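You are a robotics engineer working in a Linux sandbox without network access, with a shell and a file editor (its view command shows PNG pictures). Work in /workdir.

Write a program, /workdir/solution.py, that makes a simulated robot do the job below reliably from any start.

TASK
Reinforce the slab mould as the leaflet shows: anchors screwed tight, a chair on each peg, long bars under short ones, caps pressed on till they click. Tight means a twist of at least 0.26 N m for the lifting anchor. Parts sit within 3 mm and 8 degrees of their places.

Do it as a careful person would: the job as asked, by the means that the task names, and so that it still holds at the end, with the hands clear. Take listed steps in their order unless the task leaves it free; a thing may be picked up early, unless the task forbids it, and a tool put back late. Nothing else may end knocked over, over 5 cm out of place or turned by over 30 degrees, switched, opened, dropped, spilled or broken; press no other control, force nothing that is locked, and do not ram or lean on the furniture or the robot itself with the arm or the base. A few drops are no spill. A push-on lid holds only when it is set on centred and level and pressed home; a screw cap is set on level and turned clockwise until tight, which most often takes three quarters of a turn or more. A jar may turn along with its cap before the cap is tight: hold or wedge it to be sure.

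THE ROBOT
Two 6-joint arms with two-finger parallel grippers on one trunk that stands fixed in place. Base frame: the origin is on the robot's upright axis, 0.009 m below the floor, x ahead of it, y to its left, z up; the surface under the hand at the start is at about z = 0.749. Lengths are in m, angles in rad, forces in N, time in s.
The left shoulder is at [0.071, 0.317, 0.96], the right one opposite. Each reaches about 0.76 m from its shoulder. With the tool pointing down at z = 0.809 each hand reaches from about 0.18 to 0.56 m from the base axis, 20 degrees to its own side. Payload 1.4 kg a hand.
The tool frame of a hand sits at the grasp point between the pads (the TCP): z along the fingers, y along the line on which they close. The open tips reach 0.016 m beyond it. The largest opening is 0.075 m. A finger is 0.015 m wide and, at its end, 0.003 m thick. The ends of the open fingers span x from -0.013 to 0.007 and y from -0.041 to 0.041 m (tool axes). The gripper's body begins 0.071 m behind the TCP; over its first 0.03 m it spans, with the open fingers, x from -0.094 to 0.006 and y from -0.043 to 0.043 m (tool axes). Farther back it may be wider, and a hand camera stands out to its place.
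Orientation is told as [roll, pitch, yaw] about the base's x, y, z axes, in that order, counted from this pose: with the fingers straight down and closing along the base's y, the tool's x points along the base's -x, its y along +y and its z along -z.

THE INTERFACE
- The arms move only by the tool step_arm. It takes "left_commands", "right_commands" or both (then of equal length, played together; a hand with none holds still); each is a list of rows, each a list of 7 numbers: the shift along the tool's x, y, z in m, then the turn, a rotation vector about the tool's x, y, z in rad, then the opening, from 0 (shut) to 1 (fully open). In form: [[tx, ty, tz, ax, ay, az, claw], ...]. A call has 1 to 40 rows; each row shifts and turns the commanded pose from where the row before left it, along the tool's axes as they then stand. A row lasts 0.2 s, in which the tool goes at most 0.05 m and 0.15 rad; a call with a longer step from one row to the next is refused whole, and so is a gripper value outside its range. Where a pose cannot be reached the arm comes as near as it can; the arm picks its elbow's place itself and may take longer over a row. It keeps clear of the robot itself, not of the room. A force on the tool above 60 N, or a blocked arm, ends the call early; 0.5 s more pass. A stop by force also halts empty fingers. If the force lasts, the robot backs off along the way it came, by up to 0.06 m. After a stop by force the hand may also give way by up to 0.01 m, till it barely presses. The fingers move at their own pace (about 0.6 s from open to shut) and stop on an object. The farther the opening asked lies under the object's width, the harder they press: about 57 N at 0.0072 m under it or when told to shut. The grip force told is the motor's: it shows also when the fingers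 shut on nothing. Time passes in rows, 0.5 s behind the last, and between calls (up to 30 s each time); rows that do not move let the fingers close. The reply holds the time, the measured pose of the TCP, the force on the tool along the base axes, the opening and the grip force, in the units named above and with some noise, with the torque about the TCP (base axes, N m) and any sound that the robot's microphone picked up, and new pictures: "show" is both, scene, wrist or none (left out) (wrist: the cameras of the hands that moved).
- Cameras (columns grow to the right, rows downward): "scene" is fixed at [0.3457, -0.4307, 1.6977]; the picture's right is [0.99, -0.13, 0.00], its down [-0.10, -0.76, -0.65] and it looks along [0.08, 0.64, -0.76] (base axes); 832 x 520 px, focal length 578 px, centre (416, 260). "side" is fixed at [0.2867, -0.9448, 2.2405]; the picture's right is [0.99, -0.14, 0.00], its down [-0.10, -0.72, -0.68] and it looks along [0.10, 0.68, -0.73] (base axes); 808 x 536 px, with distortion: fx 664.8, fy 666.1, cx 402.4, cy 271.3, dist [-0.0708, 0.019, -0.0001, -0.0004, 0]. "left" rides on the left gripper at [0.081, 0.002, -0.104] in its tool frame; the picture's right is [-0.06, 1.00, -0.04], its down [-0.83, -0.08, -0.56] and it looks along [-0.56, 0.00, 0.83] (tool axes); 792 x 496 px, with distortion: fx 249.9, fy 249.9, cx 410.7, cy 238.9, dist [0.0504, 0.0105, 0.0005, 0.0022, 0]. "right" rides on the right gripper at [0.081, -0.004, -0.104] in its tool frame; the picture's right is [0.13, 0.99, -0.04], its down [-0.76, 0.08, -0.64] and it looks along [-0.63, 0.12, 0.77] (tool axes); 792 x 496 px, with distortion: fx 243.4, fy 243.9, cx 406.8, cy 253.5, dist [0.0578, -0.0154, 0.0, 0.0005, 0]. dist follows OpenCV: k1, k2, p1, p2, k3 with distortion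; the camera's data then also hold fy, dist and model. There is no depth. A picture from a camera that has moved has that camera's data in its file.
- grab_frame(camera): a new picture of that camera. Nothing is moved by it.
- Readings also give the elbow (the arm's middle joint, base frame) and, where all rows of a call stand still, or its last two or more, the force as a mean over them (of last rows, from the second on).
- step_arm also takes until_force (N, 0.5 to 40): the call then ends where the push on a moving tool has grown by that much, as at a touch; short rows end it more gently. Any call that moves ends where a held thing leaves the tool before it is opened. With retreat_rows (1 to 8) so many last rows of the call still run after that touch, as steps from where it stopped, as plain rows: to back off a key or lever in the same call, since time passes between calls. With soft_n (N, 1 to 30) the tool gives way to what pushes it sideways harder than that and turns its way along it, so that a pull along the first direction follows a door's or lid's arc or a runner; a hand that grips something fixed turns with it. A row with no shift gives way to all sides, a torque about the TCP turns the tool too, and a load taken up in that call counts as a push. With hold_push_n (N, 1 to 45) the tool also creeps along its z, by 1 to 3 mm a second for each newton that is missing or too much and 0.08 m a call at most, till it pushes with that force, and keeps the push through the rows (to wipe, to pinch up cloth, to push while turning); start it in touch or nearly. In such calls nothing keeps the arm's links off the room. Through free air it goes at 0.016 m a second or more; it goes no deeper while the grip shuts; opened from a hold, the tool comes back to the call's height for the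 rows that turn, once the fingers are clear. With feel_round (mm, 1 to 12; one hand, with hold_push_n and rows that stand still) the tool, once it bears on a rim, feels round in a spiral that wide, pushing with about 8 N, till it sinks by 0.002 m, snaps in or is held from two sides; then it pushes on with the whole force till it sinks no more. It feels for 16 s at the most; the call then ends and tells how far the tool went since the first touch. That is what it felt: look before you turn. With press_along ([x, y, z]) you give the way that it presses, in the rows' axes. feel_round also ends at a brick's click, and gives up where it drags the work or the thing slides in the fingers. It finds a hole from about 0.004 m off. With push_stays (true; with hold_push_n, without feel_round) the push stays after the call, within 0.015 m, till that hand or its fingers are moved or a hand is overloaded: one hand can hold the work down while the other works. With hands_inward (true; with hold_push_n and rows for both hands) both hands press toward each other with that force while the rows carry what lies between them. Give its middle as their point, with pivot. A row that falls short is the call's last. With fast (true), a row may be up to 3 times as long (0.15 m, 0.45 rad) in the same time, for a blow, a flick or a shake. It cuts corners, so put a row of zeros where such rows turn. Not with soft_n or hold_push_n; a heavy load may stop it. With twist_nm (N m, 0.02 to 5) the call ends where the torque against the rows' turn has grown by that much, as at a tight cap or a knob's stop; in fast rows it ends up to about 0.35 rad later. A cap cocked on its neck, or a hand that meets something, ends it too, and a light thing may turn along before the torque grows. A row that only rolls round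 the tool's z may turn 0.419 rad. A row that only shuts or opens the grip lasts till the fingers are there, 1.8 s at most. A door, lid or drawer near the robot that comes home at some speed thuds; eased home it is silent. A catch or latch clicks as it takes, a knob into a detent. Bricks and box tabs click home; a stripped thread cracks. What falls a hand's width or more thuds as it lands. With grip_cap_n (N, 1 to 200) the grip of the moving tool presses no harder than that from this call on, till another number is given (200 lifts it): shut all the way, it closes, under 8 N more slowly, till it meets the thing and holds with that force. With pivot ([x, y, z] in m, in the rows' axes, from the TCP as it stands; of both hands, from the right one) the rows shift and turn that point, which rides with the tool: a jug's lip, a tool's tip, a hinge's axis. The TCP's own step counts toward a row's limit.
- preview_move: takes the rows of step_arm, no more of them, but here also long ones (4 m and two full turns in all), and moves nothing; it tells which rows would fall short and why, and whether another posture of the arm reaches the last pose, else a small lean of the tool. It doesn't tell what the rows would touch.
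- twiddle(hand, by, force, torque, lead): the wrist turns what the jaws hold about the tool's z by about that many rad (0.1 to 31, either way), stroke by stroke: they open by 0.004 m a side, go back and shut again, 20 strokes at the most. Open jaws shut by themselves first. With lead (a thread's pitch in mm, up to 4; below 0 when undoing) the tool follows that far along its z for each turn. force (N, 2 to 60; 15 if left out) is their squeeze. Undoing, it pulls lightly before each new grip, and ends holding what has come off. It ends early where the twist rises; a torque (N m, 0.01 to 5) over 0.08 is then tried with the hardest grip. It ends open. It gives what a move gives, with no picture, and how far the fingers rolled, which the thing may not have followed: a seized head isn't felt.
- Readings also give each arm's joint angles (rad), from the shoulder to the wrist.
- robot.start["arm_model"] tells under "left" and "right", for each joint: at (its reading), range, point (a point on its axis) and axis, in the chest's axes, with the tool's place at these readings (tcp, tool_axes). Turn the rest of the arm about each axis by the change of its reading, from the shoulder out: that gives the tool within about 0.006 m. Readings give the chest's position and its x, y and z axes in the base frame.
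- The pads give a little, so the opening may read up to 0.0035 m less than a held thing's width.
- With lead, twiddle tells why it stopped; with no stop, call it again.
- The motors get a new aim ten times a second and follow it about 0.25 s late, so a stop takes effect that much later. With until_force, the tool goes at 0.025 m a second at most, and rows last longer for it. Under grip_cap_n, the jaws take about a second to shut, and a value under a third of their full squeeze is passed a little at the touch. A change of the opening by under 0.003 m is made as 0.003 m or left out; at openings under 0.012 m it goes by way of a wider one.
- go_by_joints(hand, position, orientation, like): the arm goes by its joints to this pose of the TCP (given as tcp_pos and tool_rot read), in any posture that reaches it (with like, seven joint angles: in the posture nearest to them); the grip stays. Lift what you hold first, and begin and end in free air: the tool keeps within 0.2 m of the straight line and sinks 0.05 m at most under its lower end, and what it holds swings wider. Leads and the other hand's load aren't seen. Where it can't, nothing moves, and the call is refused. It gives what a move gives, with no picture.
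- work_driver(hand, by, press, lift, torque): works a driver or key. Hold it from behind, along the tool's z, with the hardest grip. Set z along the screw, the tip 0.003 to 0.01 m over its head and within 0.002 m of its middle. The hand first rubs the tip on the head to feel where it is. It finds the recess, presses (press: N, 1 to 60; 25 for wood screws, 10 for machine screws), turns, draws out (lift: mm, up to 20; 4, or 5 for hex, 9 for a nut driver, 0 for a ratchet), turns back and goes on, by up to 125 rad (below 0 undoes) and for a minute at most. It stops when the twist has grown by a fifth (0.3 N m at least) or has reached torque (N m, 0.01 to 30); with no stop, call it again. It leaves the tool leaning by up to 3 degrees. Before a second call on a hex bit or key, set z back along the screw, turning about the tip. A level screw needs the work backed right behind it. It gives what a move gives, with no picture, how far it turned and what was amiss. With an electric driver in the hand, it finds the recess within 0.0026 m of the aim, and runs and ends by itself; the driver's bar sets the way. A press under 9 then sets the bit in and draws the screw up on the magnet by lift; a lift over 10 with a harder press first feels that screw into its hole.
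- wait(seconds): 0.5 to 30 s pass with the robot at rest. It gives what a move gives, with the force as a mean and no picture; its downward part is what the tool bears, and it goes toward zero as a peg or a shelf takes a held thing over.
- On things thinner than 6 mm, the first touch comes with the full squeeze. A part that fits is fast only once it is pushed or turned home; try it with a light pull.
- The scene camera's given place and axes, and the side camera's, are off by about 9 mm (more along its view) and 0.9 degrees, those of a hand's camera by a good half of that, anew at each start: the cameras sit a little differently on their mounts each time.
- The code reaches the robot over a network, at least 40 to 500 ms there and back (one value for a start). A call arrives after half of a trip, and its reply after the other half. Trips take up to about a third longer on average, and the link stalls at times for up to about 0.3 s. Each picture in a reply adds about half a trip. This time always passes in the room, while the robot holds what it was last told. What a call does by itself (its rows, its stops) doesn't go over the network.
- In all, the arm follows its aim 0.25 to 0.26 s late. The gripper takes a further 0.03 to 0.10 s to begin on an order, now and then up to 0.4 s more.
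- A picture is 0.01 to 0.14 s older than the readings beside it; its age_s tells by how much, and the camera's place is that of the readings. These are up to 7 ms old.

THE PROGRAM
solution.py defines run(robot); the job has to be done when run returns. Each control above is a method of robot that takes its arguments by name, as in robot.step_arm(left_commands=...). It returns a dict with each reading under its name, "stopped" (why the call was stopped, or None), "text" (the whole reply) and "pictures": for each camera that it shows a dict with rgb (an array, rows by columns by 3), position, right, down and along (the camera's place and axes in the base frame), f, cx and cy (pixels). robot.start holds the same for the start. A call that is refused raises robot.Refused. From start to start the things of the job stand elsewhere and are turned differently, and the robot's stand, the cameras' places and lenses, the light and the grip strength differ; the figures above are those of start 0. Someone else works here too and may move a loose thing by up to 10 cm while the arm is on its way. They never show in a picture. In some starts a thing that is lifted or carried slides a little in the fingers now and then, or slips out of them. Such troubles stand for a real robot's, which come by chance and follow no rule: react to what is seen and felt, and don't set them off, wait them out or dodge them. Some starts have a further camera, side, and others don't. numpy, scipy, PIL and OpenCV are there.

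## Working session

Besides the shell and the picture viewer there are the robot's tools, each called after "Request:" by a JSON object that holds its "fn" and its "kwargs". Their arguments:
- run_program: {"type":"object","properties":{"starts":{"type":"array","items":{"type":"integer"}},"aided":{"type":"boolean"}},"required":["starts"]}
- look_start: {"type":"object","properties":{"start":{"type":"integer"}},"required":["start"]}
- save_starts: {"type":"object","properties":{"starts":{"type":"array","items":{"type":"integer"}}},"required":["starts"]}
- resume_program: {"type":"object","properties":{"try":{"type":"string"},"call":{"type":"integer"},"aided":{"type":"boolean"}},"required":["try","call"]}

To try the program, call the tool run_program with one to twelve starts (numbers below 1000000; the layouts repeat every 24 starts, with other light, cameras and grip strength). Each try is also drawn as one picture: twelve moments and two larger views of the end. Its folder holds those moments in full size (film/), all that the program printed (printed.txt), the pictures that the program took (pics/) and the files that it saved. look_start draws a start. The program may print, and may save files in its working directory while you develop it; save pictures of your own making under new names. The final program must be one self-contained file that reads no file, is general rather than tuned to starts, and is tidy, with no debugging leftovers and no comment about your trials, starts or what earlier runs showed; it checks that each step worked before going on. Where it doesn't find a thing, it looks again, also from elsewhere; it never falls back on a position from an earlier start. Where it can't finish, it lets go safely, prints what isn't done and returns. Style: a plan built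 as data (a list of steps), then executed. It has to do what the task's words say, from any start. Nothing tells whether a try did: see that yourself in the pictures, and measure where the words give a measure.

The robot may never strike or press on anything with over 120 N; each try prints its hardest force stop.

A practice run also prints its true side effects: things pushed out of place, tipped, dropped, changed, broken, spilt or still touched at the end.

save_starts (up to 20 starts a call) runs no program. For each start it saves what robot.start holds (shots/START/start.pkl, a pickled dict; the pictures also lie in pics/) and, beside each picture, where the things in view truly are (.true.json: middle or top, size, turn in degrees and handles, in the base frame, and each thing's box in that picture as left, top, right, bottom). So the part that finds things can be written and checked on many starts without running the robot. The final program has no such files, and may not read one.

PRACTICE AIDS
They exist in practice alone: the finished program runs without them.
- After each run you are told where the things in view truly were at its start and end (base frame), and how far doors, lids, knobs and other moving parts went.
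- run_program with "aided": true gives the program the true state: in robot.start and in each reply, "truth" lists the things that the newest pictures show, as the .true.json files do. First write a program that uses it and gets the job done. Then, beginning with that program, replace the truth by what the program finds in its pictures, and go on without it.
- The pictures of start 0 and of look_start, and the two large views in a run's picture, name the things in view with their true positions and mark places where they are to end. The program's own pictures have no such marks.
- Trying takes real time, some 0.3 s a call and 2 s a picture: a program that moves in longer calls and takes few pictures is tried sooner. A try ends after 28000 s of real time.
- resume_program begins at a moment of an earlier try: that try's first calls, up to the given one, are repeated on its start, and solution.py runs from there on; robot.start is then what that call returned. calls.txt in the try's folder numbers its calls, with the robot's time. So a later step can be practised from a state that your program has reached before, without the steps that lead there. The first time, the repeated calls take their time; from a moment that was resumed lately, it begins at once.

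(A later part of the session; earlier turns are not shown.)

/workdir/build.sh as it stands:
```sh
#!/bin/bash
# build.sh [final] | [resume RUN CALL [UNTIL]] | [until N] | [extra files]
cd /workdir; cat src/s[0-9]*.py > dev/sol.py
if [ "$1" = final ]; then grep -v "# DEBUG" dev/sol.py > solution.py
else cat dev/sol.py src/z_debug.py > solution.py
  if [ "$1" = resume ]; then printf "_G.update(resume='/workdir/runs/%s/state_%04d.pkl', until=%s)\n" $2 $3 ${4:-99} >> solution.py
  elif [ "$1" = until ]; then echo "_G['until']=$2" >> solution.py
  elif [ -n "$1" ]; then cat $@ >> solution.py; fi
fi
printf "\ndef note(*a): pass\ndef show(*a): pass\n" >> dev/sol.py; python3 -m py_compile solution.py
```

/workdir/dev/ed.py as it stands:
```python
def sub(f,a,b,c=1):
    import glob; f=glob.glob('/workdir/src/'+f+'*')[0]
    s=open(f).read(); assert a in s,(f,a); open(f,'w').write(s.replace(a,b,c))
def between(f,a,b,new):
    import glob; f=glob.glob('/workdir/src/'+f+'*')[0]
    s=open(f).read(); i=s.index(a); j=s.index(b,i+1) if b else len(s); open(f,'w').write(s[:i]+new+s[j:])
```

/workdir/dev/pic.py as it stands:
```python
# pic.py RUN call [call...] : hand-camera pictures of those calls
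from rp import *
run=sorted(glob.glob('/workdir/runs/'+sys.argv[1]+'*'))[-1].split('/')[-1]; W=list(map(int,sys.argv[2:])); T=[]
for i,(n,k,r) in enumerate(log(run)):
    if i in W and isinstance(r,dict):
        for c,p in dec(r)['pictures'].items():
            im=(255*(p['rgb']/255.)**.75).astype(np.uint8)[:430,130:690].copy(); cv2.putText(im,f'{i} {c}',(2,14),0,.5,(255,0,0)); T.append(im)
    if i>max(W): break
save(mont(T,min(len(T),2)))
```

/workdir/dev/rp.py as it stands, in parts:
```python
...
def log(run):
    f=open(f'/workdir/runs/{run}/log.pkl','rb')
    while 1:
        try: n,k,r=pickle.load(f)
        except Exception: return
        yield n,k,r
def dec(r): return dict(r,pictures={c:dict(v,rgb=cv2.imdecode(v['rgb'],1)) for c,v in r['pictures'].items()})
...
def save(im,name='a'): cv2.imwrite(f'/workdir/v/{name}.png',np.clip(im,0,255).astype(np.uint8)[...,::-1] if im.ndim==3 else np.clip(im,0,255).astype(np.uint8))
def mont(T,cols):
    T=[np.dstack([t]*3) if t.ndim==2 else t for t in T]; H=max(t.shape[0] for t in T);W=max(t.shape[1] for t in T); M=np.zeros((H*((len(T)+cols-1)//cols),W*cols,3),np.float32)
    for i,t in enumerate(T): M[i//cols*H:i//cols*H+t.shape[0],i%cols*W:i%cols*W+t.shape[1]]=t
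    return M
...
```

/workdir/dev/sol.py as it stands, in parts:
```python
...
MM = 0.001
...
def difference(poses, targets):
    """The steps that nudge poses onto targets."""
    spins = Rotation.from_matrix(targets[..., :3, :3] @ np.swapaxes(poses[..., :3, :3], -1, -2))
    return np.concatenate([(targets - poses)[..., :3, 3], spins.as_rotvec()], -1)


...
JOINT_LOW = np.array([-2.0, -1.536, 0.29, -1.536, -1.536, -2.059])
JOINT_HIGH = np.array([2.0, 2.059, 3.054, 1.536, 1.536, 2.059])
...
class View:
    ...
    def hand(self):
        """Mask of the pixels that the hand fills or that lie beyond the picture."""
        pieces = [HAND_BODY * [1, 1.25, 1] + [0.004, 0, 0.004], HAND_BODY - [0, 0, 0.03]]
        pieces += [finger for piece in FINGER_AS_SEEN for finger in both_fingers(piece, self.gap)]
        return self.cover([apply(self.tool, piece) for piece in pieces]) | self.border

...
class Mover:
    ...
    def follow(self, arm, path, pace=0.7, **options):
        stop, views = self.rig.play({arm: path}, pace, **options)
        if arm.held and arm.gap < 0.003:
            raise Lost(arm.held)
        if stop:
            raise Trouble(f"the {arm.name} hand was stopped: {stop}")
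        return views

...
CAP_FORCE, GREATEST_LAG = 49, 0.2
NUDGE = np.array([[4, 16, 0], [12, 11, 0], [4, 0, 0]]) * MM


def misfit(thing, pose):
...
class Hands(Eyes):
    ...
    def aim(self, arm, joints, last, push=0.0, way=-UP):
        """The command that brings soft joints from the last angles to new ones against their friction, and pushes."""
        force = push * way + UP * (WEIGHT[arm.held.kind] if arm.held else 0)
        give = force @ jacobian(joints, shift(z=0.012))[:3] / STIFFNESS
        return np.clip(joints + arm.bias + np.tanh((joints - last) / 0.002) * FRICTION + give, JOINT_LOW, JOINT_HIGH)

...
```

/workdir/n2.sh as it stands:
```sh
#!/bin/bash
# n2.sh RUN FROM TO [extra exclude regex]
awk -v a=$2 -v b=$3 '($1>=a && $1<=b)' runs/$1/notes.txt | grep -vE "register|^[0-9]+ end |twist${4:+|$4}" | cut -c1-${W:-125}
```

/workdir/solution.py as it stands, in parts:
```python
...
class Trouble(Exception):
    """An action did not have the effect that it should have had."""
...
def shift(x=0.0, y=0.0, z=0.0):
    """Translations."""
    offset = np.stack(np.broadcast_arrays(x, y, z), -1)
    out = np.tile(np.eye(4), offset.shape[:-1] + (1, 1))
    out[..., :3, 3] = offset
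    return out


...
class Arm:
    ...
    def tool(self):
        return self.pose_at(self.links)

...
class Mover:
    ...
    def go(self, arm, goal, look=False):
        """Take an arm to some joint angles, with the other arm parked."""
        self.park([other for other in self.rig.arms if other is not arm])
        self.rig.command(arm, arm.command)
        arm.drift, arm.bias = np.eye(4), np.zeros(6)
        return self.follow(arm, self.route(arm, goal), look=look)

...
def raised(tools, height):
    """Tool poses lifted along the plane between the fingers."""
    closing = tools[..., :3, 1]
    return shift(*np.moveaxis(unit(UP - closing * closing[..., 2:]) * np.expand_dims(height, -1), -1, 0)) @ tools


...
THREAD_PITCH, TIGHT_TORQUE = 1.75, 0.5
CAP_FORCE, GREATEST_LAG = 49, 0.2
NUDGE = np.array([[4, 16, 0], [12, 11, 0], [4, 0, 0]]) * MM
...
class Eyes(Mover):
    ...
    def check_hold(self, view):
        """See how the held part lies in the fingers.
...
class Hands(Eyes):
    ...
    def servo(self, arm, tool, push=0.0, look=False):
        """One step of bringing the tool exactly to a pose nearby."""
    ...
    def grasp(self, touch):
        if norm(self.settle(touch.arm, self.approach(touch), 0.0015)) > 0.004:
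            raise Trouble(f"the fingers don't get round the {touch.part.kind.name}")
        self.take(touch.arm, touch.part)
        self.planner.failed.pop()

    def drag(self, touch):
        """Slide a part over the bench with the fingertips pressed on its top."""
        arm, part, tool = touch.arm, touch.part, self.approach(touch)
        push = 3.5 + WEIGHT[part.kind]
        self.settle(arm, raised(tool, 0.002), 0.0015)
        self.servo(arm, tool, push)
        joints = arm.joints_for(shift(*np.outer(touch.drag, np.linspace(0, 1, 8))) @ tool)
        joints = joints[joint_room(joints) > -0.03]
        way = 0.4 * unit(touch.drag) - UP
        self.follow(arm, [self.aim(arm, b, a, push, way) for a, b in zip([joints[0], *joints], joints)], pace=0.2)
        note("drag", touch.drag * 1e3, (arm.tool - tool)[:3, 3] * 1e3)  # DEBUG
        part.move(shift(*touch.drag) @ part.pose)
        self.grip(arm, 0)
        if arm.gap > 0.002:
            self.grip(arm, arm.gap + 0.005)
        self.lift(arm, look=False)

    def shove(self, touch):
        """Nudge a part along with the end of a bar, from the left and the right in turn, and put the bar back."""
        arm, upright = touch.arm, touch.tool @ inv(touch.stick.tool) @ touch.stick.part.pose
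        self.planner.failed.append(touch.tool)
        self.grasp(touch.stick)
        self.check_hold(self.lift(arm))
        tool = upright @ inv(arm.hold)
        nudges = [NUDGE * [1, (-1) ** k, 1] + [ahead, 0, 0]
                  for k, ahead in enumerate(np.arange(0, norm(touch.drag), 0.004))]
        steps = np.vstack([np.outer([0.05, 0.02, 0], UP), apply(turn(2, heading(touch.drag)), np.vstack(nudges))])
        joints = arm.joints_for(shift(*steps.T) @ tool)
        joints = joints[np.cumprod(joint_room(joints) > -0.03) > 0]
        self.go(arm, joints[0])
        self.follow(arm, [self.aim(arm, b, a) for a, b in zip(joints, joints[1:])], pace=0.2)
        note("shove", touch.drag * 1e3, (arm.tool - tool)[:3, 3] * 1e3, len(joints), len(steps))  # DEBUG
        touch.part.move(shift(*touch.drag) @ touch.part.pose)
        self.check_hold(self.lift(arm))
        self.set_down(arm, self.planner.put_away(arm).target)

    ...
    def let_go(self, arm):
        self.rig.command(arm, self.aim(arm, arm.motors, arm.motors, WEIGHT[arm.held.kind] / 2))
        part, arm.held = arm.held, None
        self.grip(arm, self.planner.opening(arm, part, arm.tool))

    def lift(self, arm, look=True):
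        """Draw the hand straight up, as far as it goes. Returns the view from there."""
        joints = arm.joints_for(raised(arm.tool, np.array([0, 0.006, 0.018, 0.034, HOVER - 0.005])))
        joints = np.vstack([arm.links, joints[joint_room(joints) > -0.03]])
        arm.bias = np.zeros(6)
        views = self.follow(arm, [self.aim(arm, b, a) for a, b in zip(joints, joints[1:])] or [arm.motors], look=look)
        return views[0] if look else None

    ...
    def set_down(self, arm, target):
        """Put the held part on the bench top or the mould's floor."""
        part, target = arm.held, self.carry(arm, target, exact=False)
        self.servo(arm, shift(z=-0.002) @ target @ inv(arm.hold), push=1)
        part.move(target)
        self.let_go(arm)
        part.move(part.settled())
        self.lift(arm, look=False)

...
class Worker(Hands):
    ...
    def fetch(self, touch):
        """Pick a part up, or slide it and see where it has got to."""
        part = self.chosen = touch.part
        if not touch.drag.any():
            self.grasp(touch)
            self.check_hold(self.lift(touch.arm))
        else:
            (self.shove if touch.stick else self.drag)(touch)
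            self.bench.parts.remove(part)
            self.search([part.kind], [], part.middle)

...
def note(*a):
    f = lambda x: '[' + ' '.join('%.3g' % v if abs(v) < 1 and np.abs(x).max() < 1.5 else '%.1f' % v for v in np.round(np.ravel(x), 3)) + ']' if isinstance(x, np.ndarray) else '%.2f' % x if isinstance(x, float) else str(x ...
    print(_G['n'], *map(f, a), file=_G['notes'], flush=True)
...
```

```bash
cd /workdir/dev && python3 - <<'E'
from ed import *
sub('s8b','''    def drag(self, touch):''','''    def pick_up(self, touch):
        """Grasp a part, lift it and see how it is held. One that sticks is pulled harder, and at last let go."""
        self.grasp(touch)
        arm, start = touch.arm, touch.arm.tool
        view = self.lift(arm)
        for pull in range(20, GREATEST_PULL, 5):
            if arm.tool[2, 3] > start[2, 3] + 0.015 or arm.force[2] > -8:
                self.check_hold(view)
                return
            view = self.servo(arm, raised(start, 0.01), -pull, look=True)
            note("TUG", pull, arm.force, (arm.tool - start)[:3, 3] * 1e3, arm.gap * 1e3)  # DEBUG
        self.servo(arm, start)
        self.let_go(arm)
        self.planner.failed.append(start)
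        raise Trouble(f"the {touch.part.kind.name} is stuck")

    def drag(self, touch):''')
sub('s8b','''        self.grasp(touch.stick)
        self.check_hold(self.lift(arm))
''','''        self.pick_up(touch.stick)
''')
sub('s8b','CAP_FORCE, GREATEST_LAG = 49, 0.2','CAP_FORCE, GREATEST_PULL, GREATEST_LAG = 49, 55, 0.2')
sub('s9','''            self.grasp(touch)
            self.check_hold(self.lift(touch.arm))
''','''            self.pick_up(touch)
''')
sub('s8b','''        self.servo(arm, shift(z=-0.002) @ target @ inv(arm.hold), push=1)
''','''        for height, push in ((0.002, 0.1), (-0.002, 1)):
            self.servo(arm, shift(z=height) @ target @ inv(arm.hold), push)
''')
E
cd ..; ls runs/044_start402 | grep state_06; grep STEP runs/044_start402/notes.txt | sed -n 11p; ./n2.sh 040_start378 1655 1700 "servo|end" | cut -c1-130 | head -20; ./build.sh resume 044_start402 $(grep STEP runs/044_start402/notes.txt | sed -n 11p | cut -d' ' -f1) 11; tail -1 solution.py; sed -n 634,638p runs/044_start402/calls.txt | cut -c1-100
```

```text
state_0636.pkl
636 STEP 10 short bar at 0, -110 mm cpu 165.29
1655 sight short bar 0.92 383 [-0.224 0.344 -0.008 0 0 0.768]
1661 take 8.89
1662 hold 8.40 0.86 226 [-0.4 -0.1 0.0 0.9 1.4 3.2]
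1664 hold 8.40 0.75 221 [-1.3 0.4 0.3 0.2 -149.3 -1.3]
1664 TROUBLE the short bar has slid in the fingers 
1664 LEG left 1.58 True None [0.497 0.018 0.793]
1666 hold 8.40 0.78 222 [0.45 -0.022 -0.074 -0.127 -0.916 -1.1]
1669 hold 8.40 0.79 223 [-0.015 -0.06 0.006 -0.137 -1.1 -1.2]
1679 seat [-1.0 0.3 -3.9]
1686 inspect short bar 0.83 481 [-1.5 -0.5 -1.4 0.1 2.2 -12.0]
1686 SITS short bar [-1.5 -0.6 -1.4 0.0 2.2 -12.0]
1686 STEP 11 short bar at 0, 0 mm cpu 961.47
1686 LEG left 1.84 True [0.512 0.453 0.759] [0.5 0.122 0.793]
1688 sight short bar 0.95 400 [0.484 0.185 -0 0 -0 0.064]
1694 take 8.89
1695 hold 8.40 0.95 234 [0.0 0.0 -0.1 0.3 2.1 2.2]
1697 hold 8.40 0.73 235 [0.2 -0.0 -0.1 0.4 3.0 2.8]
1700 hold 8.40 0.82 233 [-0.094 -0.005 0.011 0.168 -0.494 1.2]
_G.update(resume='/workdir/runs/044_start402/state_0636.pkl', until=11)
634 1433.8 s step_arm
635 1434.8 s go_by_joints
636 1438.4 s step_arm
637 1439.6 s go_by_joints
638 1445.8 s step_arm
```

Request:
{"fn": "resume_program", "kwargs": {"try": "044_start402", "call": 636}}

```text
start 402: the program ran to its end; ended at 1683 s after 137 calls; force stops 0; side effects: none; picture: runs/045_start402/film.png
truly, at the start (base frame, m): bar chair middle [0.526, -0.127, 0.762], turned 60.0 degrees; bar chair middle [0.4, -0.109, 0.762], turned -178.0 degrees; bar chair middle [0.675, -0.013, 0.762], turned -165.0 degrees; bar chair middle [0.438, -0.333, 0.762], turned -75.0 degrees; bar chair middle [0.334, -0.201, 0.762], turned -75.0 degrees; bar chair middle [0.798, -0.244, 0.762], turned 112.0 degrees; short ribbed bar middle [0.612, 0.563, 0.745], turned -98.0 degrees; short ribbed bar middle [0.524, 0.495, 0.76], turned -99.0 degrees; short ribbed bar middle [0.512, 0.453, 0.76], turned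 -92.0 degrees; long ribbed bar middle [0.51, 0.413, 0.76], turned -92.0 degrees; long ribbed bar middle [0.548, 0.333, 0.745], turned -87.0 degrees; chair cap middle [0.422, -0.213, 0.748], turned 23.0 degrees; chair cap middle [0.31, -0.322, 0.748], turned 168.0 degrees; chair cap middle [0.7, -0.172, 0.748], turned 35.0 degrees; chair cap middle [0.576, -0.341, 0.748], turned 156.0 degrees; chair cap middle [0.323, 0.073, 0.748], turned 104.0 degrees
truly, at the end (base frame, m): bar chair middle [0.561, 0.224, 0.782], turned 88.0 degrees; bar chair middle [0.553, 0.015, 0.782], turned 178.0 degrees; bar chair middle [0.439, 0.02, 0.782], turned 178.0 degrees; bar chair middle [0.443, 0.124, 0.782], turned -92.0 degrees; bar chair middle [0.557, 0.12, 0.782], turned -2.0 degrees; bar chair middle [0.447, 0.228, 0.782], turned 88.0 degrees; short ribbed bar middle [0.612, 0.563, 0.745], turned -98.0 degrees; short ribbed bar middle [0.496, 0.018, 0.793], turned -92.0 degrees; short ribbed bar middle [0.512, 0.452, 0.76], turned -93.0 degrees; long ribbed bar middle [0.557, 0.12, 0.784], turned -2.0 degrees; long ribbed bar middle [0.443, 0.125, 0.784], turned -2.0 degrees; chair cap middle [0.422, -0.213, 0.748], turned 23.0 degrees; chair cap middle [0.31, -0.322, 0.748], turned 168.0 degrees; chair cap middle [0.7, -0.172, 0.748], turned 35.0 degrees; chair cap middle [0.576, -0.341, 0.748], turned 156.0 degrees; chair cap middle [0.323, 0.073, 0.748], turned 104.0 degrees
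Stopped: debug end. Not done: short bar at 0, 0 mm; short bar at 0, 110 mm; cap at 60, 0 mm; cap at 60, -110 mm; cap at 60, 110 mm; cap at -60, 0 mm; cap at -60, -110 mm; cap at -60, 110 mm.
```

```bash
cd /workdir; ./n2.sh 045_start402 636 780 "servo|end" | cut -c1-130 | head -70
```

```text
636 STEP 10 short bar at 0, -110 mm cpu 0.92
636 LEG left 1.35 True [0.524 0.496 0.758] [0.496 0.019 0.792]
638 sight short bar 0.90 305 [-2.3 0.5 -0.0 0.0 0.0 0.9]
647 take 9.21
649 TUG 20 [7.0 3.5 -20.1] [2.0 0.6 7.1] 8.70
650 TUG 25 [2.9 -0.1 -22.0] [2.6 0.9 8.5] 8.70
651 TEXT step_arm stops so far: 1
651 TEXT step_arm stopped in row 3 (left hand): the arm was blocked; the commanded pose is now the measured one
652 TEXT go_by_joints stops so far: 1
653 TEXT go_by_joints stops so far: 1
653 TROUBLE the left hand was stopped: stopped in row 3 (left hand): the arm was blocked; the commanded pose is now the measu
654 TEXT step_arm stops so far: 1
654 LEG left 1.25 True None [0.496 0.019 0.792]
655 TEXT go_by_joints stops so far: 1
656 TEXT step_arm stops so far: 1
656 TEXT step_arm stopped in row 10 (left hand): the held thing left the tool; the commanded pose is now the measured one
657 TEXT go_by_joints stops so far: 1
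658 TEXT go_by_joints stops so far: 1
658 TROUBLE the short bar is not where it was 
659 TEXT go_by_joints stops so far: 1
660 TEXT step_arm stops so far: 1
661 TEXT go_by_joints stops so far: 1
662 TEXT step_arm stops so far: 1
663 TEXT go_by_joints stops so far: 1
664 TEXT step_arm stops so far: 1
664 search [] [('short bar', 0.55), ('short bar', 0.54), ('short bar', 0.46)]
664 LEG left 3.03 True [0.524 0.497 0.758] [0.496 0.019 0.792]
665 TEXT go_by_joints stops so far: 1
666 TEXT step_arm stops so far: 1
666 sight short bar 0.90 303 [-2.9 -0.8 -0.0 0.0 0.0 -5.6]
667 TEXT step_arm stops so far: 1
668 TEXT step_arm stops so far: 1
669 TEXT step_arm stops so far: 1
670 TEXT step_arm stops so far: 1
671 TEXT step_arm stops so far: 1
672 TEXT step_arm stops so far: 1
672 take 8.89
673 TEXT step_arm stops so far: 1
674 TEXT step_arm stops so far: 1
674 TUG 20 [4.2 3.1 -19.8] [3.5 0.9 8.5] 8.40
675 TEXT step_arm stops so far: 1
675 TUG 25 [5.2 2.0 -22.6] [4.5 0.9 9.8] 8.40
676 TEXT step_arm stops so far: 2
676 TEXT step_arm stopped in row 4 (left hand): the arm was blocked; the commanded pose is now the measured one
677 TEXT go_by_joints stops so far: 2
678 TEXT go_by_joints stops so far: 2
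678 TROUBLE the left hand was stopped: stopped in row 4 (left hand): the arm was blocked; the commanded pose is now the measu
679 TEXT step_arm stops so far: 2
679 LEG left 2.44 True None [0.496 0.019 0.792]
680 TEXT go_by_joints stops so far: 2
681 TEXT step_arm stops so far: 2
681 TEXT step_arm stopped in row 4 (left hand): the held thing left the tool; the commanded pose is now the measured one
682 TEXT go_by_joints stops so far: 2
683 TEXT go_by_joints stops so far: 2
683 TROUBLE the short bar is not where it was 
684 TEXT go_by_joints stops so far: 2
685 TEXT step_arm stops so far: 2
686 TEXT go_by_joints stops so far: 2
687 TEXT step_arm stops so far: 2
688 TEXT go_by_joints stops so far: 2
689 TEXT step_arm stops so far: 2
689 search [] [('short bar', 0.97), ('short bar', 0.82), ('short bar', 0.0)]
689 LEG left 3.51 True [0.524 0.496 0.758] [0.496 0.019 0.792]
690 TEXT go_by_joints stops so far: 2
691 TEXT step_arm stops so far: 2
691 sight short bar 0.92 332 [0.915 0.668 0.01 0 0 -1.2]
692 TEXT step_arm stops so far: 2
693 TEXT step_arm stops so far: 2
694 TEXT step_arm stops so far: 2
694 sight short bar 0.88 402 [-0.328 -0.388 -0.024 0 0 0.856]
```

```bash
cd /workdir; ./n2.sh 045_start402 695 780 "servo|end|TEXT" | cut -c1-130 | head -40; cd dev; cat > t80.py <<'E'
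from rp import *
run='044_start402'; T=[]
for i,(n,k,r) in enumerate(log(run)):
    if i in (653,655,672,674,699,701,703,720,722,724) and isinstance(r,dict):
        for c,p in dec(r)['pictures'].items():
            d=np.array([.575,.487,.76])-p['position']; z=d@p['along']; u=p['cx']+p['f']*(d@p['right'])/z; v=p['cy']+p['f']*(d@p['down'])/z
            if z>0 and 0<u<792 and 0<v<496:
                k=min(z*22,5); T.append(cv2.warpAffine(p['rgb'],np.array([[k,0,170-k*u],[0,k,150-k*v]]),(340,300),flags=cv2.INTER_CUBIC)*1.4)
    if i>724: break
save(mont(T[:6],3))
E
python3 t80.py
```

```text
697 take 9.21
699 TUG 20 [7.4 0.9 -19.2] [1.7 -0.6 6.9] 8.70
700 TUG 25 [-3.3 0.1 -26.1] [1.8 -0.4 7.9] 8.70
701 TUG 30 [0.7 1.0 -31.4] [2.7 0.0 9.6] 8.70
702 TUG 35 [-5.6 -1.5 -31.9] [2.4 0.3 10.4] 8.70
705 TROUBLE the left hand was stopped: stopped in row 3 (left hand): the arm was blocked; the commanded pose is now the measu
706 LEG left 3.03 True None [0.496 0.019 0.792]
708 hold 8.40 0.51 157 [0.0 0.0 -0.0 -0.0 0.6 -12.0]
711 hold 8.40 0.71 157 [0.012 0.319 -0.006 -0.001 0.378 -1.5]
723 seat [3.8 -4.1 12.5]
735 seat [-2.2 0.9 -1.9]
743 inspect short bar 0.85 494 [-4.0 0.4 -0.6 0.1 1.9 -11.3]
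743 LEG right 4.46 True [0.492 0.019 0.791] [0.496 0.019 0.792]
745 sight short bar 0.86 178 [-0.0 0.0 -0.2 0.0 0.0 3.3]
748 sight short bar 0.82 198 [-0.401 0.386 -0.21 0 0 0.199]
752 take 8.89
753 hold 8.40 0.81 171 [-0.1 -0.1 0.0 -0.0 -0.8 -3.7]
755 hold 8.40 0.81 171 [0.015 -0.019 0.011 -0.004 -0.601 -0.482]
758 hold 8.40 0.82 171 [-0.015 0.003 0.01 -0.003 -0.543 -0.204]
764 seat [0.1 -0.3 -2.0]
772 inspect short bar 0.84 491 [-0.2 -0.1 -0.8 -0.0 -1.3 -2.2]
772 SITS short bar [-0.2 -0.1 -0.8 0.0 -1.3 -2.2]
772 STEP 11 short bar at 0, 0 mm cpu 22.35
```

View /workdir/v/a.png

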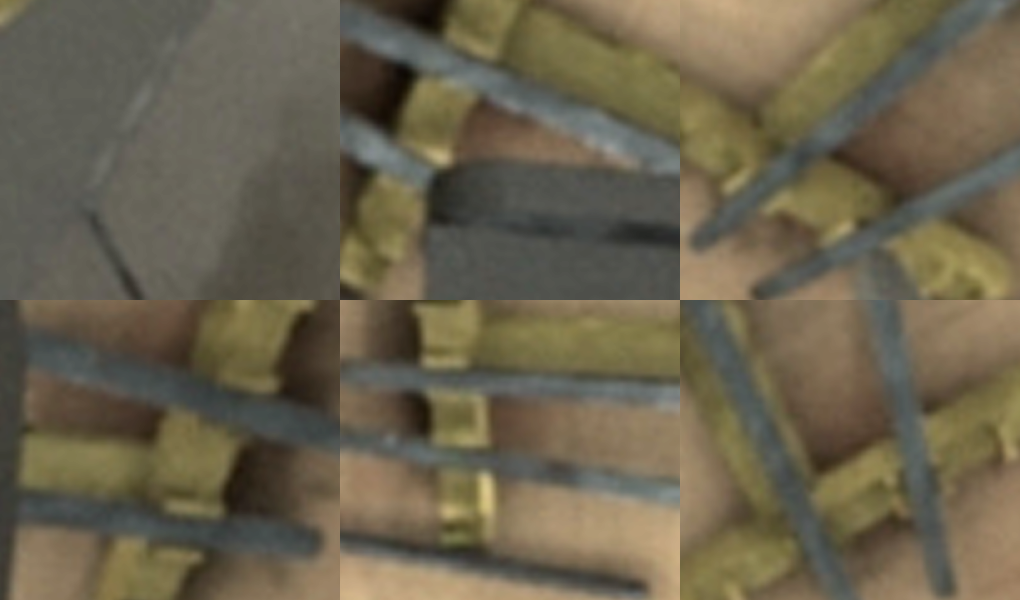

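```bash
cd /workdir/dev && python3 - <<'E'
from ed import *
between('s8b','    def pick_up(self, touch):','    def drag(self, touch):','''    def pick_up(self, touch):
        """Grasp a part, lift it and see how it is held. One that sticks is wiggled loose, or else let go."""
        self.grasp(touch)
        arm, start = touch.arm, touch.arm.tool
        view = self.lift(arm)
        pulling = self.aim(arm, arm.links, arm.links, -18)
        for wiggle in WIGGLES:
            if arm.tool[2, 3] > start[2, 3] + 0.02 or view and arm.force[2] > -8:
                self.check_hold(view or self.follow(arm, [pulling], look=True)[0])
                return
            view = self.follow(arm, [np.clip(pulling + wiggle, JOINT_LOW, JOINT_HIGH)])
            note("TUG", wiggle, arm.force, arm.torque, difference(start, arm.tool) * 1e3, arm.gap * 1e3)  # DEBUG
        self.servo(arm, start)
        self.let_go(arm)
        self.planner.failed.append(start)
        raise Trouble(f"the {touch.part.kind.name} is stuck")

''')
sub('s8b','CAP_FORCE, GREATEST_PULL, GREATEST_LAG = 49, 55, 0.2','CAP_FORCE, GREATEST_LAG = 49, 0.2')
sub('s8b','''[4, 0, 0]]) * MM
''','''[4, 0, 0]]) * MM
WIGGLES = [side * angle * joint for angle in (0.12, 0.2, 0.3, 0.3) for joint in np.eye(6)[3:] for side in (1, -1)]
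''')
E
cd ..; ./build.sh resume 044_start402 636 11
```

```text
(no output)
```

Request:
{"fn": "resume_program", "kwargs": {"try": "044_start402", "call": 636}}

```text
start 402: the program ran to its end; ended at 1583 s after 73 calls; force stops 0; side effects: none; picture: runs/046_start402/film.png
truly, at the start (base frame, m): bar chair middle [0.526, -0.127, 0.762], turned 60.0 degrees; bar chair middle [0.4, -0.109, 0.762], turned -178.0 degrees; bar chair middle [0.675, -0.013, 0.762], turned -165.0 degrees; bar chair middle [0.438, -0.333, 0.762], turned -75.0 degrees; bar chair middle [0.334, -0.201, 0.762], turned -75.0 degrees; bar chair middle [0.798, -0.244, 0.762], turned 112.0 degrees; short ribbed bar middle [0.612, 0.563, 0.745], turned -98.0 degrees; short ribbed bar middle [0.524, 0.495, 0.76], turned -99.0 degrees; short ribbed bar middle [0.512, 0.453, 0.76], turned -92.0 degrees; long ribbed bar middle [0.51, 0.413, 0.76], turned -92.0 degrees; long ribbed bar middle [0.548, 0.333, 0.745], turned -87.0 degrees; chair cap middle [0.422, -0.213, 0.748], turned 23.0 degrees; chair cap middle [0.31, -0.322, 0.748], turned 168.0 degrees; chair cap middle [0.7, -0.172, 0.748], turned 35.0 degrees; chair cap middle [0.576, -0.341, 0.748], turned 156.0 degrees; chair cap middle [0.323, 0.073, 0.748], turned 104.0 degrees
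truly, at the end (base frame, m): bar chair middle [0.561, 0.224, 0.782], turned 88.0 degrees; bar chair middle [0.553, 0.016, 0.782], turned 178.0 degrees; bar chair middle [0.439, 0.02, 0.782], turned 178.0 degrees; bar chair middle [0.443, 0.124, 0.782], turned -92.0 degrees; bar chair middle [0.557, 0.12, 0.782], turned -2.0 degrees; bar chair middle [0.447, 0.228, 0.782], turned 88.0 degrees; short ribbed bar middle [0.612, 0.563, 0.745], turned -98.0 degrees; short ribbed bar middle [0.497, 0.019, 0.793], turned -92.0 degrees; short ribbed bar middle [0.512, 0.453, 0.76], turned -92.0 degrees; long ribbed bar middle [0.558, 0.12, 0.784], turned -2.0 degrees; long ribbed bar middle [0.442, 0.125, 0.784], turned -2.0 degrees; chair cap middle [0.422, -0.213, 0.748], turned 23.0 degrees; chair cap middle [0.31, -0.322, 0.748], turned 168.0 degrees; chair cap middle [0.7, -0.172, 0.748], turned 35.0 degrees; chair cap middle [0.576, -0.341, 0.748], turned 156.0 degrees; chair cap middle [0.323, 0.073, 0.748], turned 104.0 degrees
Stopped: debug end. Not done: short bar at 0, 0 mm; short bar at 0, 110 mm; cap at 60, 0 mm; cap at 60, -110 mm; cap at 60, 110 mm; cap at -60, 0 mm; cap at -60, -110 mm; cap at -60, 110 mm.
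```

```bash
cd /workdir; ./n2.sh $(ls runs | tail -1) 636 900 "servo|end|stops so far" | cut -c1-150 | head -50
```

```text
636 STEP 10 short bar at 0, -110 mm cpu 0.31
636 LEG left 1.35 True [0.524 0.496 0.758] [0.496 0.019 0.792]
638 sight short bar 0.90 306 [-2.2 0.5 -0.0 0.0 0.0 1.1]
644 take 9.21
646 TUG [0 0 0 0.12 0 0] [-5.2 -3.5 -22.9] [0.22 0.01 0.06] [-0.3 -0.5 6.3 -6.3 9.0 -1.8] 8.70
647 TUG [-0 -0 -0 -0.12 -0 -0] [-5.4 -2.5 -13.8] [0.05 -0.08 -0.14] [3.1 0.6 6.6 -2.7 -4.8 -2.0] 8.70
648 TUG [0 0 0 0 0.12 0] [-1.2 -4.1 -17.5] [-0.01 0.12 -0.09] [1.4 2.5 6.5 38.3 16.0 0.6] 8.70
649 TUG [-0 -0 -0 -0 -0.12 -0] [-0.1 1.8 -18.5] [0.28 0.18 0.07] [4.0 -4.4 6.9 -43.6 -17.4 -12.2] 8.70
650 TUG [0 0 0 0 0 0.12] [0.3 -3.4 -15.1] [0.03 -0.01 0.73] [2.4 -0.3 6.4 -11.0 -6.1 -38.1] 8.70
651 TUG [-0 -0 -0 -0 -0 -0.12] [-0.3 1.6 -17.1] [0.07 -0.01 -0.83] [2.3 -0.8 7.1 -11.8 -2.1 32.3] 8.70
652 TUG [0 0 0 0.2 0 0] [8.9 2.9 -22.9] [0.16 -0.01 0.18] [-0.3 -1.0 8.0 -10.1 10.2 0.7] 8.70
653 TUG [-0 -0 -0 -0.2 -0 -0] [-5.3 -1.7 -12.5] [0.04 -0.09 -0.19] [3.9 0.3 7.2 -0.5 -17.0 0.3] 8.40
654 TUG [0 0 0 0 0.2 0] [-6.4 -5.4 -17.1] [-0.21 -0.23 -0.11] [1.2 3.0 7.7 71.0 20.2 4.4] 8.70
655 TUG [-0 -0 -0 -0 -0.2 -0] [-2.7 1.2 -19.5] [0.28 0.08 0.08] [3.8 -5.2 7.9 -64.3 -34.9 -17.2] 8.40
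656 TUG [0 0 0 0 0 0.2] [3.8 -1.2 -18.7] [-0.02 -0.15 0.96] [2.9 -0.4 8.4 0.6 -14.2 -87.7] 9.50
657 TUG [-0 -0 -0 -0 -0 -0.2] [-0.5 2.0 -16.7] [0.03 -0.08 -0.96] [2.7 -2.0 8.9 -13.1 -7.1 84.5] 9.50
658 TUG [0 0 0 0.3 0 0] [0.3 -1.2 -25.9] [0.17 -0.07 0.15] [-1.7 -1.5 8.9 -6.0 10.8 -5.6] 8.40
659 TUG [-0 -0 -0 -0.3 -0 -0] [-12.0 -5.0 -9.6] [-0.04 0.09 -0.28] [4.7 -0.1 8.2 3.2 -17.8 -1.6] 8.40
660 TUG [0 0 0 0 0.3 0] [4.4 -5.3 -22.3] [-0.03 0.1 -0.16] [0.9 3.7 10.1 112.4 33.6 10.2] 8.40
661 TUG [-0 -0 -0 -0 -0.3 -0] [2.2 8.3 -19.6] [0.25 0.07 0.15] [4.3 -6.3 10.9 -106.7 -55.5 -13.1] 8.40
662 TUG [0 0 0 0 0 0.3] [1.1 -2.8 -11.8] [0.02 -0.14 1.0] [2.7 1.4 10.1 7.0 -18.0 -176.4] 10.60
663 TUG [-0 -0 -0 -0 -0 -0.3] [-0.5 1.1 -15.4] [0.03 0.03 -1.1] [3.3 -2.7 11.3 -21.7 -8.3 177.6] 10.60
664 TUG [0 0 0 0.3 0 0] [0.1 -1.0 -23.0] [0.2 -0.17 0.2] [-1.2 -1.4 12.1 -3.8 11.5 -3.9] 8.40
665 TUG [-0 -0 -0 -0.3 -0 -0] [-8.1 -2.6 -7.8] [-0.01 0.17 -0.27] [4.9 0.5 11.3 8.3 -25.8 1.0] 8.40
666 TUG [0 0 0 0 0.3 0] [-9.6 -9.6 -17.4] [-0.15 -0.2 -0.23] [1.2 3.1 12.4 108.9 26.9 7.5] 8.40
667 TUG [-0 -0 -0 -0 -0.3 -0] [-5.1 2.4 -18.9] [0.37 0.12 0.18] [4.2 -6.6 13.2 -88.0 -51.7 -16.6] 8.40
668 TUG [0 0 0 0 0 0.3] [0.1 -3.8 -18.4] [-0.01 -0.1 1.0] [3.2 0.7 13.3 16.5 -18.3 -179.3] 10.40
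669 TROUBLE the short bar is not where it was 
670 TEXT go_by_joints stopped (left hand): the held thing left the tool; the commanded pose is now the measured one
675 search [] [('short bar', 0.62), ('short bar', 0.0), ('short bar', 0.0)]
675 LEG left 1.34 True [0.524 0.496 0.76] [0.496 0.019 0.792]
677 sight short bar 0.90 311 [-2.1 0.0 -0.0 0.0 0.0 -3.1]
683 take 9.21
685 TUG [0 0 0 0.12 0 0] [5.0 0.9 -16.2] [0.08 -0.01 0.05] [0.2 0.1 5.6 1.1 -2.7 1.1] 8.70
686 TUG [-0 -0 -0 -0.12 -0 -0] [-10.2 -4.9 -14.2] [0.08 0.12 -0.06] [2.2 0.8 5.4 4.0 -11.6 0.9] 8.70
687 TUG [0 0 0 0 0.12 0] [-0.2 -0.5 -4.9] [-0.09 -0.02 0.05] [14.4 19.6 43.1 121.2 -61.1 22.8] 8.70
688 hold 8.70 0.87 204 [-0.008 -0.131 -0.025 -0.392 1.4 -1.4]
690 hold 8.70 0.69 200 [-0.003 -0.146 -0.009 -0.144 0.283 -0.527]
693 hold 8.70 0.83 206 [-0.002 0.105 -0.011 -0.394 0.163 -1.4]
699 seat [0.0 0.1 -4.5]
708 inspect short bar 0.79 286 [-0.2 0.7 -0.7 -0.1 -2.1 -3.7]
708 SITS short bar [-0.2 0.7 -0.7 -0.0 -2.1 -3.7]
708 STEP 11 short bar at 0, 0 mm cpu 8.63
```

```bash
cd /workdir/dev && python3 - <<'E'
from ed import *
between('s8b','    def pick_up(self, touch):','    def drag(self, touch):','''    def pick_up(self, touch):
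        """Grasp a part, lift it and see how it is held."""
        self.grasp(touch)
        arm, start = touch.arm, touch.arm.tool
        view = self.lift(arm)
        if arm.tool[2, 3] < start[2, 3] + LEAST_RISE and arm.force[2] < -8:
            view = self.wiggle_loose(arm, start)
        self.check_hold(view)

    def wiggle_loose(self, arm, start):
        """Work a part that sticks loose under a steady pull, or else let it go. Returns the view of it in the hand."""
        part, pulling = arm.held, self.aim(arm, arm.links, arm.links, push=-18)
        for wiggle in WIGGLES:
            self.follow(arm, [np.clip(pulling + wiggle, JOINT_LOW, JOINT_HIGH)])
            note("TUG", wiggle, arm.force, difference(start, arm.tool) * 1e3, arm.gap * 1e3)  # DEBUG
            if arm.tool[2, 3] > start[2, 3] + LEAST_RISE:
                return self.follow(arm, [pulling], look=True)[0]
        self.servo(arm, start)
        self.let_go(arm)
        self.planner.failed.append(start)
        raise Trouble(f"the {part.kind.name} is stuck")

''')
sub('s8b','CAP_FORCE, GREATEST_LAG = 49, 0.2\n','CAP_FORCE, GREATEST_LAG = 49, 0.2\nLEAST_RISE = 0.02\n')
E
cd ..; ./build.sh; ./n2.sh 044_start404 465 665 "servo|end|stops so far|search" | cut -c1-140 | head -70; ./n2.sh 044_start404 615 631 | grep servo | cut -c1-120
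```

```text
465 sight chair 0.91 369 [-0.2 -0.7 -0.1 0.0 0.0 -2.2]
465 SITS chair [-0.1 -0.7 -0.1 0.0 0.0 -2.2]
465 STEP 6 chair at -60, -110 mm cpu 221.68
465 LEG left inf True [0.66 0.054 0.763] [0.407 0.006 0.792]
465 SHOVE 7.58 left [0.66 0.054 0.763] [-0.4 0.9 1.6 -1.2 0.7 -0.0] [-0.042 -0.161 0]
468 sight long bar 0.86 271 [2.4 1.2 0.1 -0.0 -0.0 8.0]
471 sight long bar 0.82 439 [-1.4 -1.8 -0.1 0.0 0.0 -5.2]
476 take 9.44
477 hold 10.10 0.89 183 [-0.003 -0.171 -0 0.143 -0.186 0.543]
488 shove [-42.4 -160.6 0.0] [-44.1 -161.2 -3.7] 129 129
489 hold 10.10 0.84 190 [-0.0 -0.2 -0.0 -0.9 -0.0 -3.3]
491 hold 11.20 0.88 161 [-3.5 -0.5 -8.6 -3.6 289.6 -27.9]
491 TROUBLE the long bar has slid in the fingers 
494 hold 9.90 0.42 230 [0.0 0.2 -0.0 12.8 -1.4 21.1]
497 hold 9.90 0.69 221 [2.5 0.7 4.3 14.6 -78.8 28.5]
503 sight chair 0.92 171 [-0.1 0.2 0.0 0.0 0.0 2.3]
503 SITS chair [-0.182 -0.552 -0.079 0 0 0.062]
505 sight chair 0.01 170 [-0.066 -0.247 -0 0 0 -0.404]
509 inspect chair 0.07 486 [0.3 2.5 -0.3 9.3 7.9 57.5]
509 TROUBLE the chair is not where it was 
517 STEP 5 chair at 60, 110 mm cpu 265.11
519 sight chair 0.87 182 [0.1 0.1 -0.0 -0.0 0.0 7.7]
519 SITS chair [-0.1 -0.4 -0.1 0.0 0.0 7.7]
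521 sight chair 0.94 200 [-0.3 -0.3 0.0 0.0 -0.0 -4.7]
521 SITS chair [-0.817 -0.208 -0.281 0 -0 -0.159]
523 sight chair 0.94 187 [-0.073 -0.498 0.17 -0 -0 -1.4]
523 SITS chair [-0.514 -0.165 0.061 0 -0 -1.2]
523 LEG left inf True [0.618 -0.106 0.763] [0.591 0.201 0.792]
523 ODD 4.28 right [0.618 -0.106 0.763] [0.179 1.3 0.685 0.905 0.13 1.4] [0 0 0]
526 sight chair 0.20 38 [9.0 -0.7 -0.1 -0.0 2.9 -1.2]
534 inspect chair 0.08 420 [-0.3 -1.7 0.1 3.6 -18.7 1.1]
534 TROUBLE the chair is not where it was 
542 LEG left inf True [0.643 -0.02 0.77] [0.591 0.201 0.792]
542 ODD 2.58 right [0.653 -0.09 0.77] [0.15 1.3 0.767 0.444 0.863 -0.71] [0 0 0]
544 sight chair 0.87 39 [0.3 -0.0 -0.0 -0.0 -0.0 13.1]
552 inspect chair 0.81 572 [0.1 0.6 -0.6 -0.1 -3.3 -9.2]
557 sight chair 0.76 237 [0.9 1.7 0.1 0.0 0.0 -2.7]
561 take 30.94
562 hold 33.10 0.74 312 [0.2 0.0 -1.0 -20.2 3.8 -6.4]
562 LEG right 3.18 False None [0.338 -0.164 0.77]
564 hold 33.10 0.90 328 [0.2 0.0 -0.6 -3.8 -0.1 1.4]
567 hold 33.10 0.72 303 [0.1 -0.0 -0.1 -1.0 2.9 -2.6]
571 LEG left 1.53 True [0.338 -0.164 0.77] [0.591 0.201 0.792]
575 sight chair 0.93 256 [1.3 -1.0 -0.0 0.0 -0.0 -16.4]
581 take 30.94
582 hold 33.10 0.95 195 [-0.6 -0.0 -0.0 1.0 -1.2 3.6]
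584 hold 33.10 0.83 199 [-0.1 -0.0 0.1 -3.3 -1.8 -5.2]
587 hold 33.10 0.90 199 [0.1 0.0 -0.0 -1.2 -1.0 -4.8]
594 seat [-0.7 -0.3 -1.8]
597 sight chair 0.95 284 [-0.4 -0.8 -0.1 -0.0 -0.0 -6.7]
597 SITS chair [-0.2 -0.8 -0.1 -0.0 -0.0 -6.7]
597 STEP 6 chair at -60, -110 mm cpu 302.31
597 LEG left inf True [0.643 -0.02 0.77] [0.407 0.006 0.792]
597 SHOVE 6.98 left [0.643 -0.02 0.77] [-0.475 0.917 1.4 -0.859 0.311 -0.119] [-0.03 -0.112 0]
599 sight long bar 0.82 317 [0.4 -1.2 0.0 0.0 0.0 1.5]
602 sight long bar 0.77 409 [0.4 0.2 0.0 -0.0 -0.0 -4.1]
605 take 9.44
606 hold 10.10 0.74 187 [-0.016 -0.14 -0.025 -0.006 0.354 -0.023]
615 shove [-29.6 -111.9 0.0] [-27.5 -110.6 -2.1] 90 90
616 hold 10.10 0.77 172 [-0.031 -0.255 -0.029 -0.035 0.233 -0.134]
618 hold 10.40 0.43 153 [-0.0 0.6 0.0 2.1 -0.4 8.1]
619 TROUBLE the left hand has met something 
622 hold 10.60 0.47 161 [-0.0 0.5 0.0 1.9 -0.4 7.1]
623 TROUBLE the left hand has met something 
626 hold 10.30 0.50 160 [-0.0 0.4 0.0 2.4 -0.4 9.2]
627 TROUBLE the left hand has met something 
630 hold 10.10 0.50 163 [-0.01 0.088 0.003 0.394 -0.173 1.5]
631 TROUBLE the left hand has met something 
634 hold 10.10 0.47 151 [-0.0 0.3 0.0 3.0 -0.4 11.2]
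637 hold 10.10 0.47 158 [-0.0 0.2 0.0 1.6 -0.2 6.1]
619 servo 0.00 [14.2 -51.9 45.8 -225.9 -60.9 39.1] [10.9 -7.4 7.8]
623 servo 0.00 [18.5 -58.0 35.3 -215.7 -69.9 24.3] [9.1 -9.3 8.5]
627 servo 0.00 [18.6 -58.7 35.2 -206.0 -72.3 13.6] [7.1 -9.9 7.0]
631 servo 0.00 [19.1 -59.4 33.8 -199.3 -71.4 9.4] [13.2 -9.6 8.1]
```

```bash
cd /workdir/dev && python3 pic.py 044_start404 489 491 497 618 && cat > t78.py <<'E'
from rp import *
for i,(n,k,r) in enumerate(log('044_start404')):
    if i in (476,489,491,494,497,605,616,618,619,634,637,640,641,642) and isinstance(r,dict):
        h='left'; c=np.array(k.get(h+'_commands',[[0]*7]))
        print(i,len(c),'tcp',np.array(r[h+'_tcp_pos']),'F',r[h+'_wrist_force'],'q',np.round(r[h+'_joint angles'],2))
    if i>645: break
E
python3 t78.py; cd ..; ./n2.sh 044_start404 637 900 "servo|end|stops so far|search|sight|SITS|inspect|hold" | cut -c1-120 | head -50
```

```text
476 3 tcp [0.6058 0.373  0.7786] F [6.6, 0.2, 1.0] q [-0.07  1.16  0.    0.86  0.79  1.68 -0.39]
489 7 tcp [ 0.6197 -0.0237  0.9908] F [2.6, -3.0, -4.1] q [ 0.74  0.98  0.    1.33 -1.    2.55 -0.05]
491 31 tcp [0.629  0.2642 0.8547] F [4.0, -14.8, 6.4] q [ 0.04  1.07  0.    0.73  0.89  1.44 -0.23]
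494 12 tcp [0.5947 0.3562 0.831 ] F [-0.3, 0.3, -1.5] q [-0.08  0.78  0.    1.41  0.37  1.55 -0.44]
497 3 tcp [0.6079 0.3744 0.7973] F [-0.4, 0.0, 1.9] q [-0.1   0.86  0.    1.44  0.22  1.55 -0.48]
605 3 tcp [0.5942 0.3319 0.7754] F [0.3, 0.5, -0.4] q [-0.05  1.16  0.    0.85  0.86  1.5  -0.33]
616 7 tcp [ 0.6596 -0.0722  0.9854] F [0.0, -1.2, -4.5] q [ 0.66  0.99  0.    1.16 -0.61  2.08  0.12]
618 28 tcp [0.5889 0.288  0.8686] F [-2.7, -9.5, 6.2] q [-0.1   1.12  0.    0.6   1.17  1.09 -0.26]
619 1 tcp [0.5895 0.2851 0.8667] F [10.9, -7.4, 7.8] q [-0.1   1.07  0.    0.71  1.08  1.09 -0.25]
634 18 tcp [ 0.4109 -0.0194  0.8955] F [6.2, -3.6, -2.3] q [ 0.75  0.7   0.    1.21  0.96  1.43 -0.68]
637 3 tcp [ 0.4076 -0.0226  0.8678] F [2.0, 0.0, -2.4] q [ 0.76  0.69  0.    1.34  0.81  1.43 -0.66]
640 3 tcp [ 0.4012 -0.0188  0.8504] F [1.0, -1.6, -0.1] q [ 0.76  0.7   0.    1.39  0.77  1.43 -0.65]
641 5 tcp [ 0.4013 -0.0176  0.8975] F [4.2, -3.0, -0.8] q [ 0.76  0.66  0.    1.25  0.94  1.43 -0.65]
642 1 tcp [ 0.4013 -0.0176  0.8982] F [1.9, -0.3, -2.0] q [ 0.76  0.66  0.    1.25  0.94  1.43 -0.65]
651 ODD 0.36 left [0.394 0.027 0.839] [-0.73 0.742 1.3 1.0 -0.011 0.697] [0 0 0]
660 TROUBLE the long bar is not where it was 
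700 LEG left inf True [0.614 -0.132 0.77] [0.407 0.006 0.792]
700 ODD 2.08 right [0.614 -0.132 0.77] [0.238 1.2 0.749 0.83 -0.013 0.776] [0 0 0]
708 TROUBLE the chair is not where it was 
726 LEG left inf True [0.685 -0.006 0.77] [0.407 0.006 0.792]
726 ODD 1.52 left [0.472 0.251 0.786] [-0.248 0.912 1.3 1.0 0.353 -0.421] [0 0 0]
736 take 37.39
737 LEG left inf True None [0.407 0.006 0.792]
737 AWAY 4.68 [-0.835 -0.425 -0.351 0.434 -0.27 0.774]
747 LEG right 4.28 False [0.439 -0.268 0.77] [0.419 -0.2 0.77]
757 TROUBLE the chair is not where it was 
765 LEG right 4.45 False [0.445 -0.29 0.763] [0.555 -0.225 0.77]
773 take 29.07
783 LEG right 1.33 True [0.555 -0.225 0.77] [0.407 0.006 0.792]
791 take 30.94
800 seat [-0.612 0.032 -0.995]
803 STEP 7 chair at -60, 110 mm cpu 488.22
803 LEG left inf True [0.685 -0.006 0.77] [0.467 0.234 0.792]
803 ODD 5.83 right [0.685 -0.006 0.77] [0.266 1.5 0.433 0.307 0.808 -0.574] [0 0 0]
815 take 31.31
816 LEG right 4.31 False None [0.491 -0.251 0.77]
825 LEG right 3.11 False [0.491 -0.251 0.77] [0.451 -0.033 0.792]
833 take 30.94
837 TROUBLE the right hand has met something 
837 LEG right 2.40 False None [0.313 -0.138 0.77]
863 STEP 6 chair at -60, 0 mm cpu 502.87
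863 LEG left 1.31 True [0.44 0.121 0.795] [0.437 0.12 0.792]
871 take 30.94
878 TROUBLE the left hand has met something 
878 LEG left 1.20 True None [0.437 0.12 0.792]
888 seat [0.012 0.727 -0.672]
```

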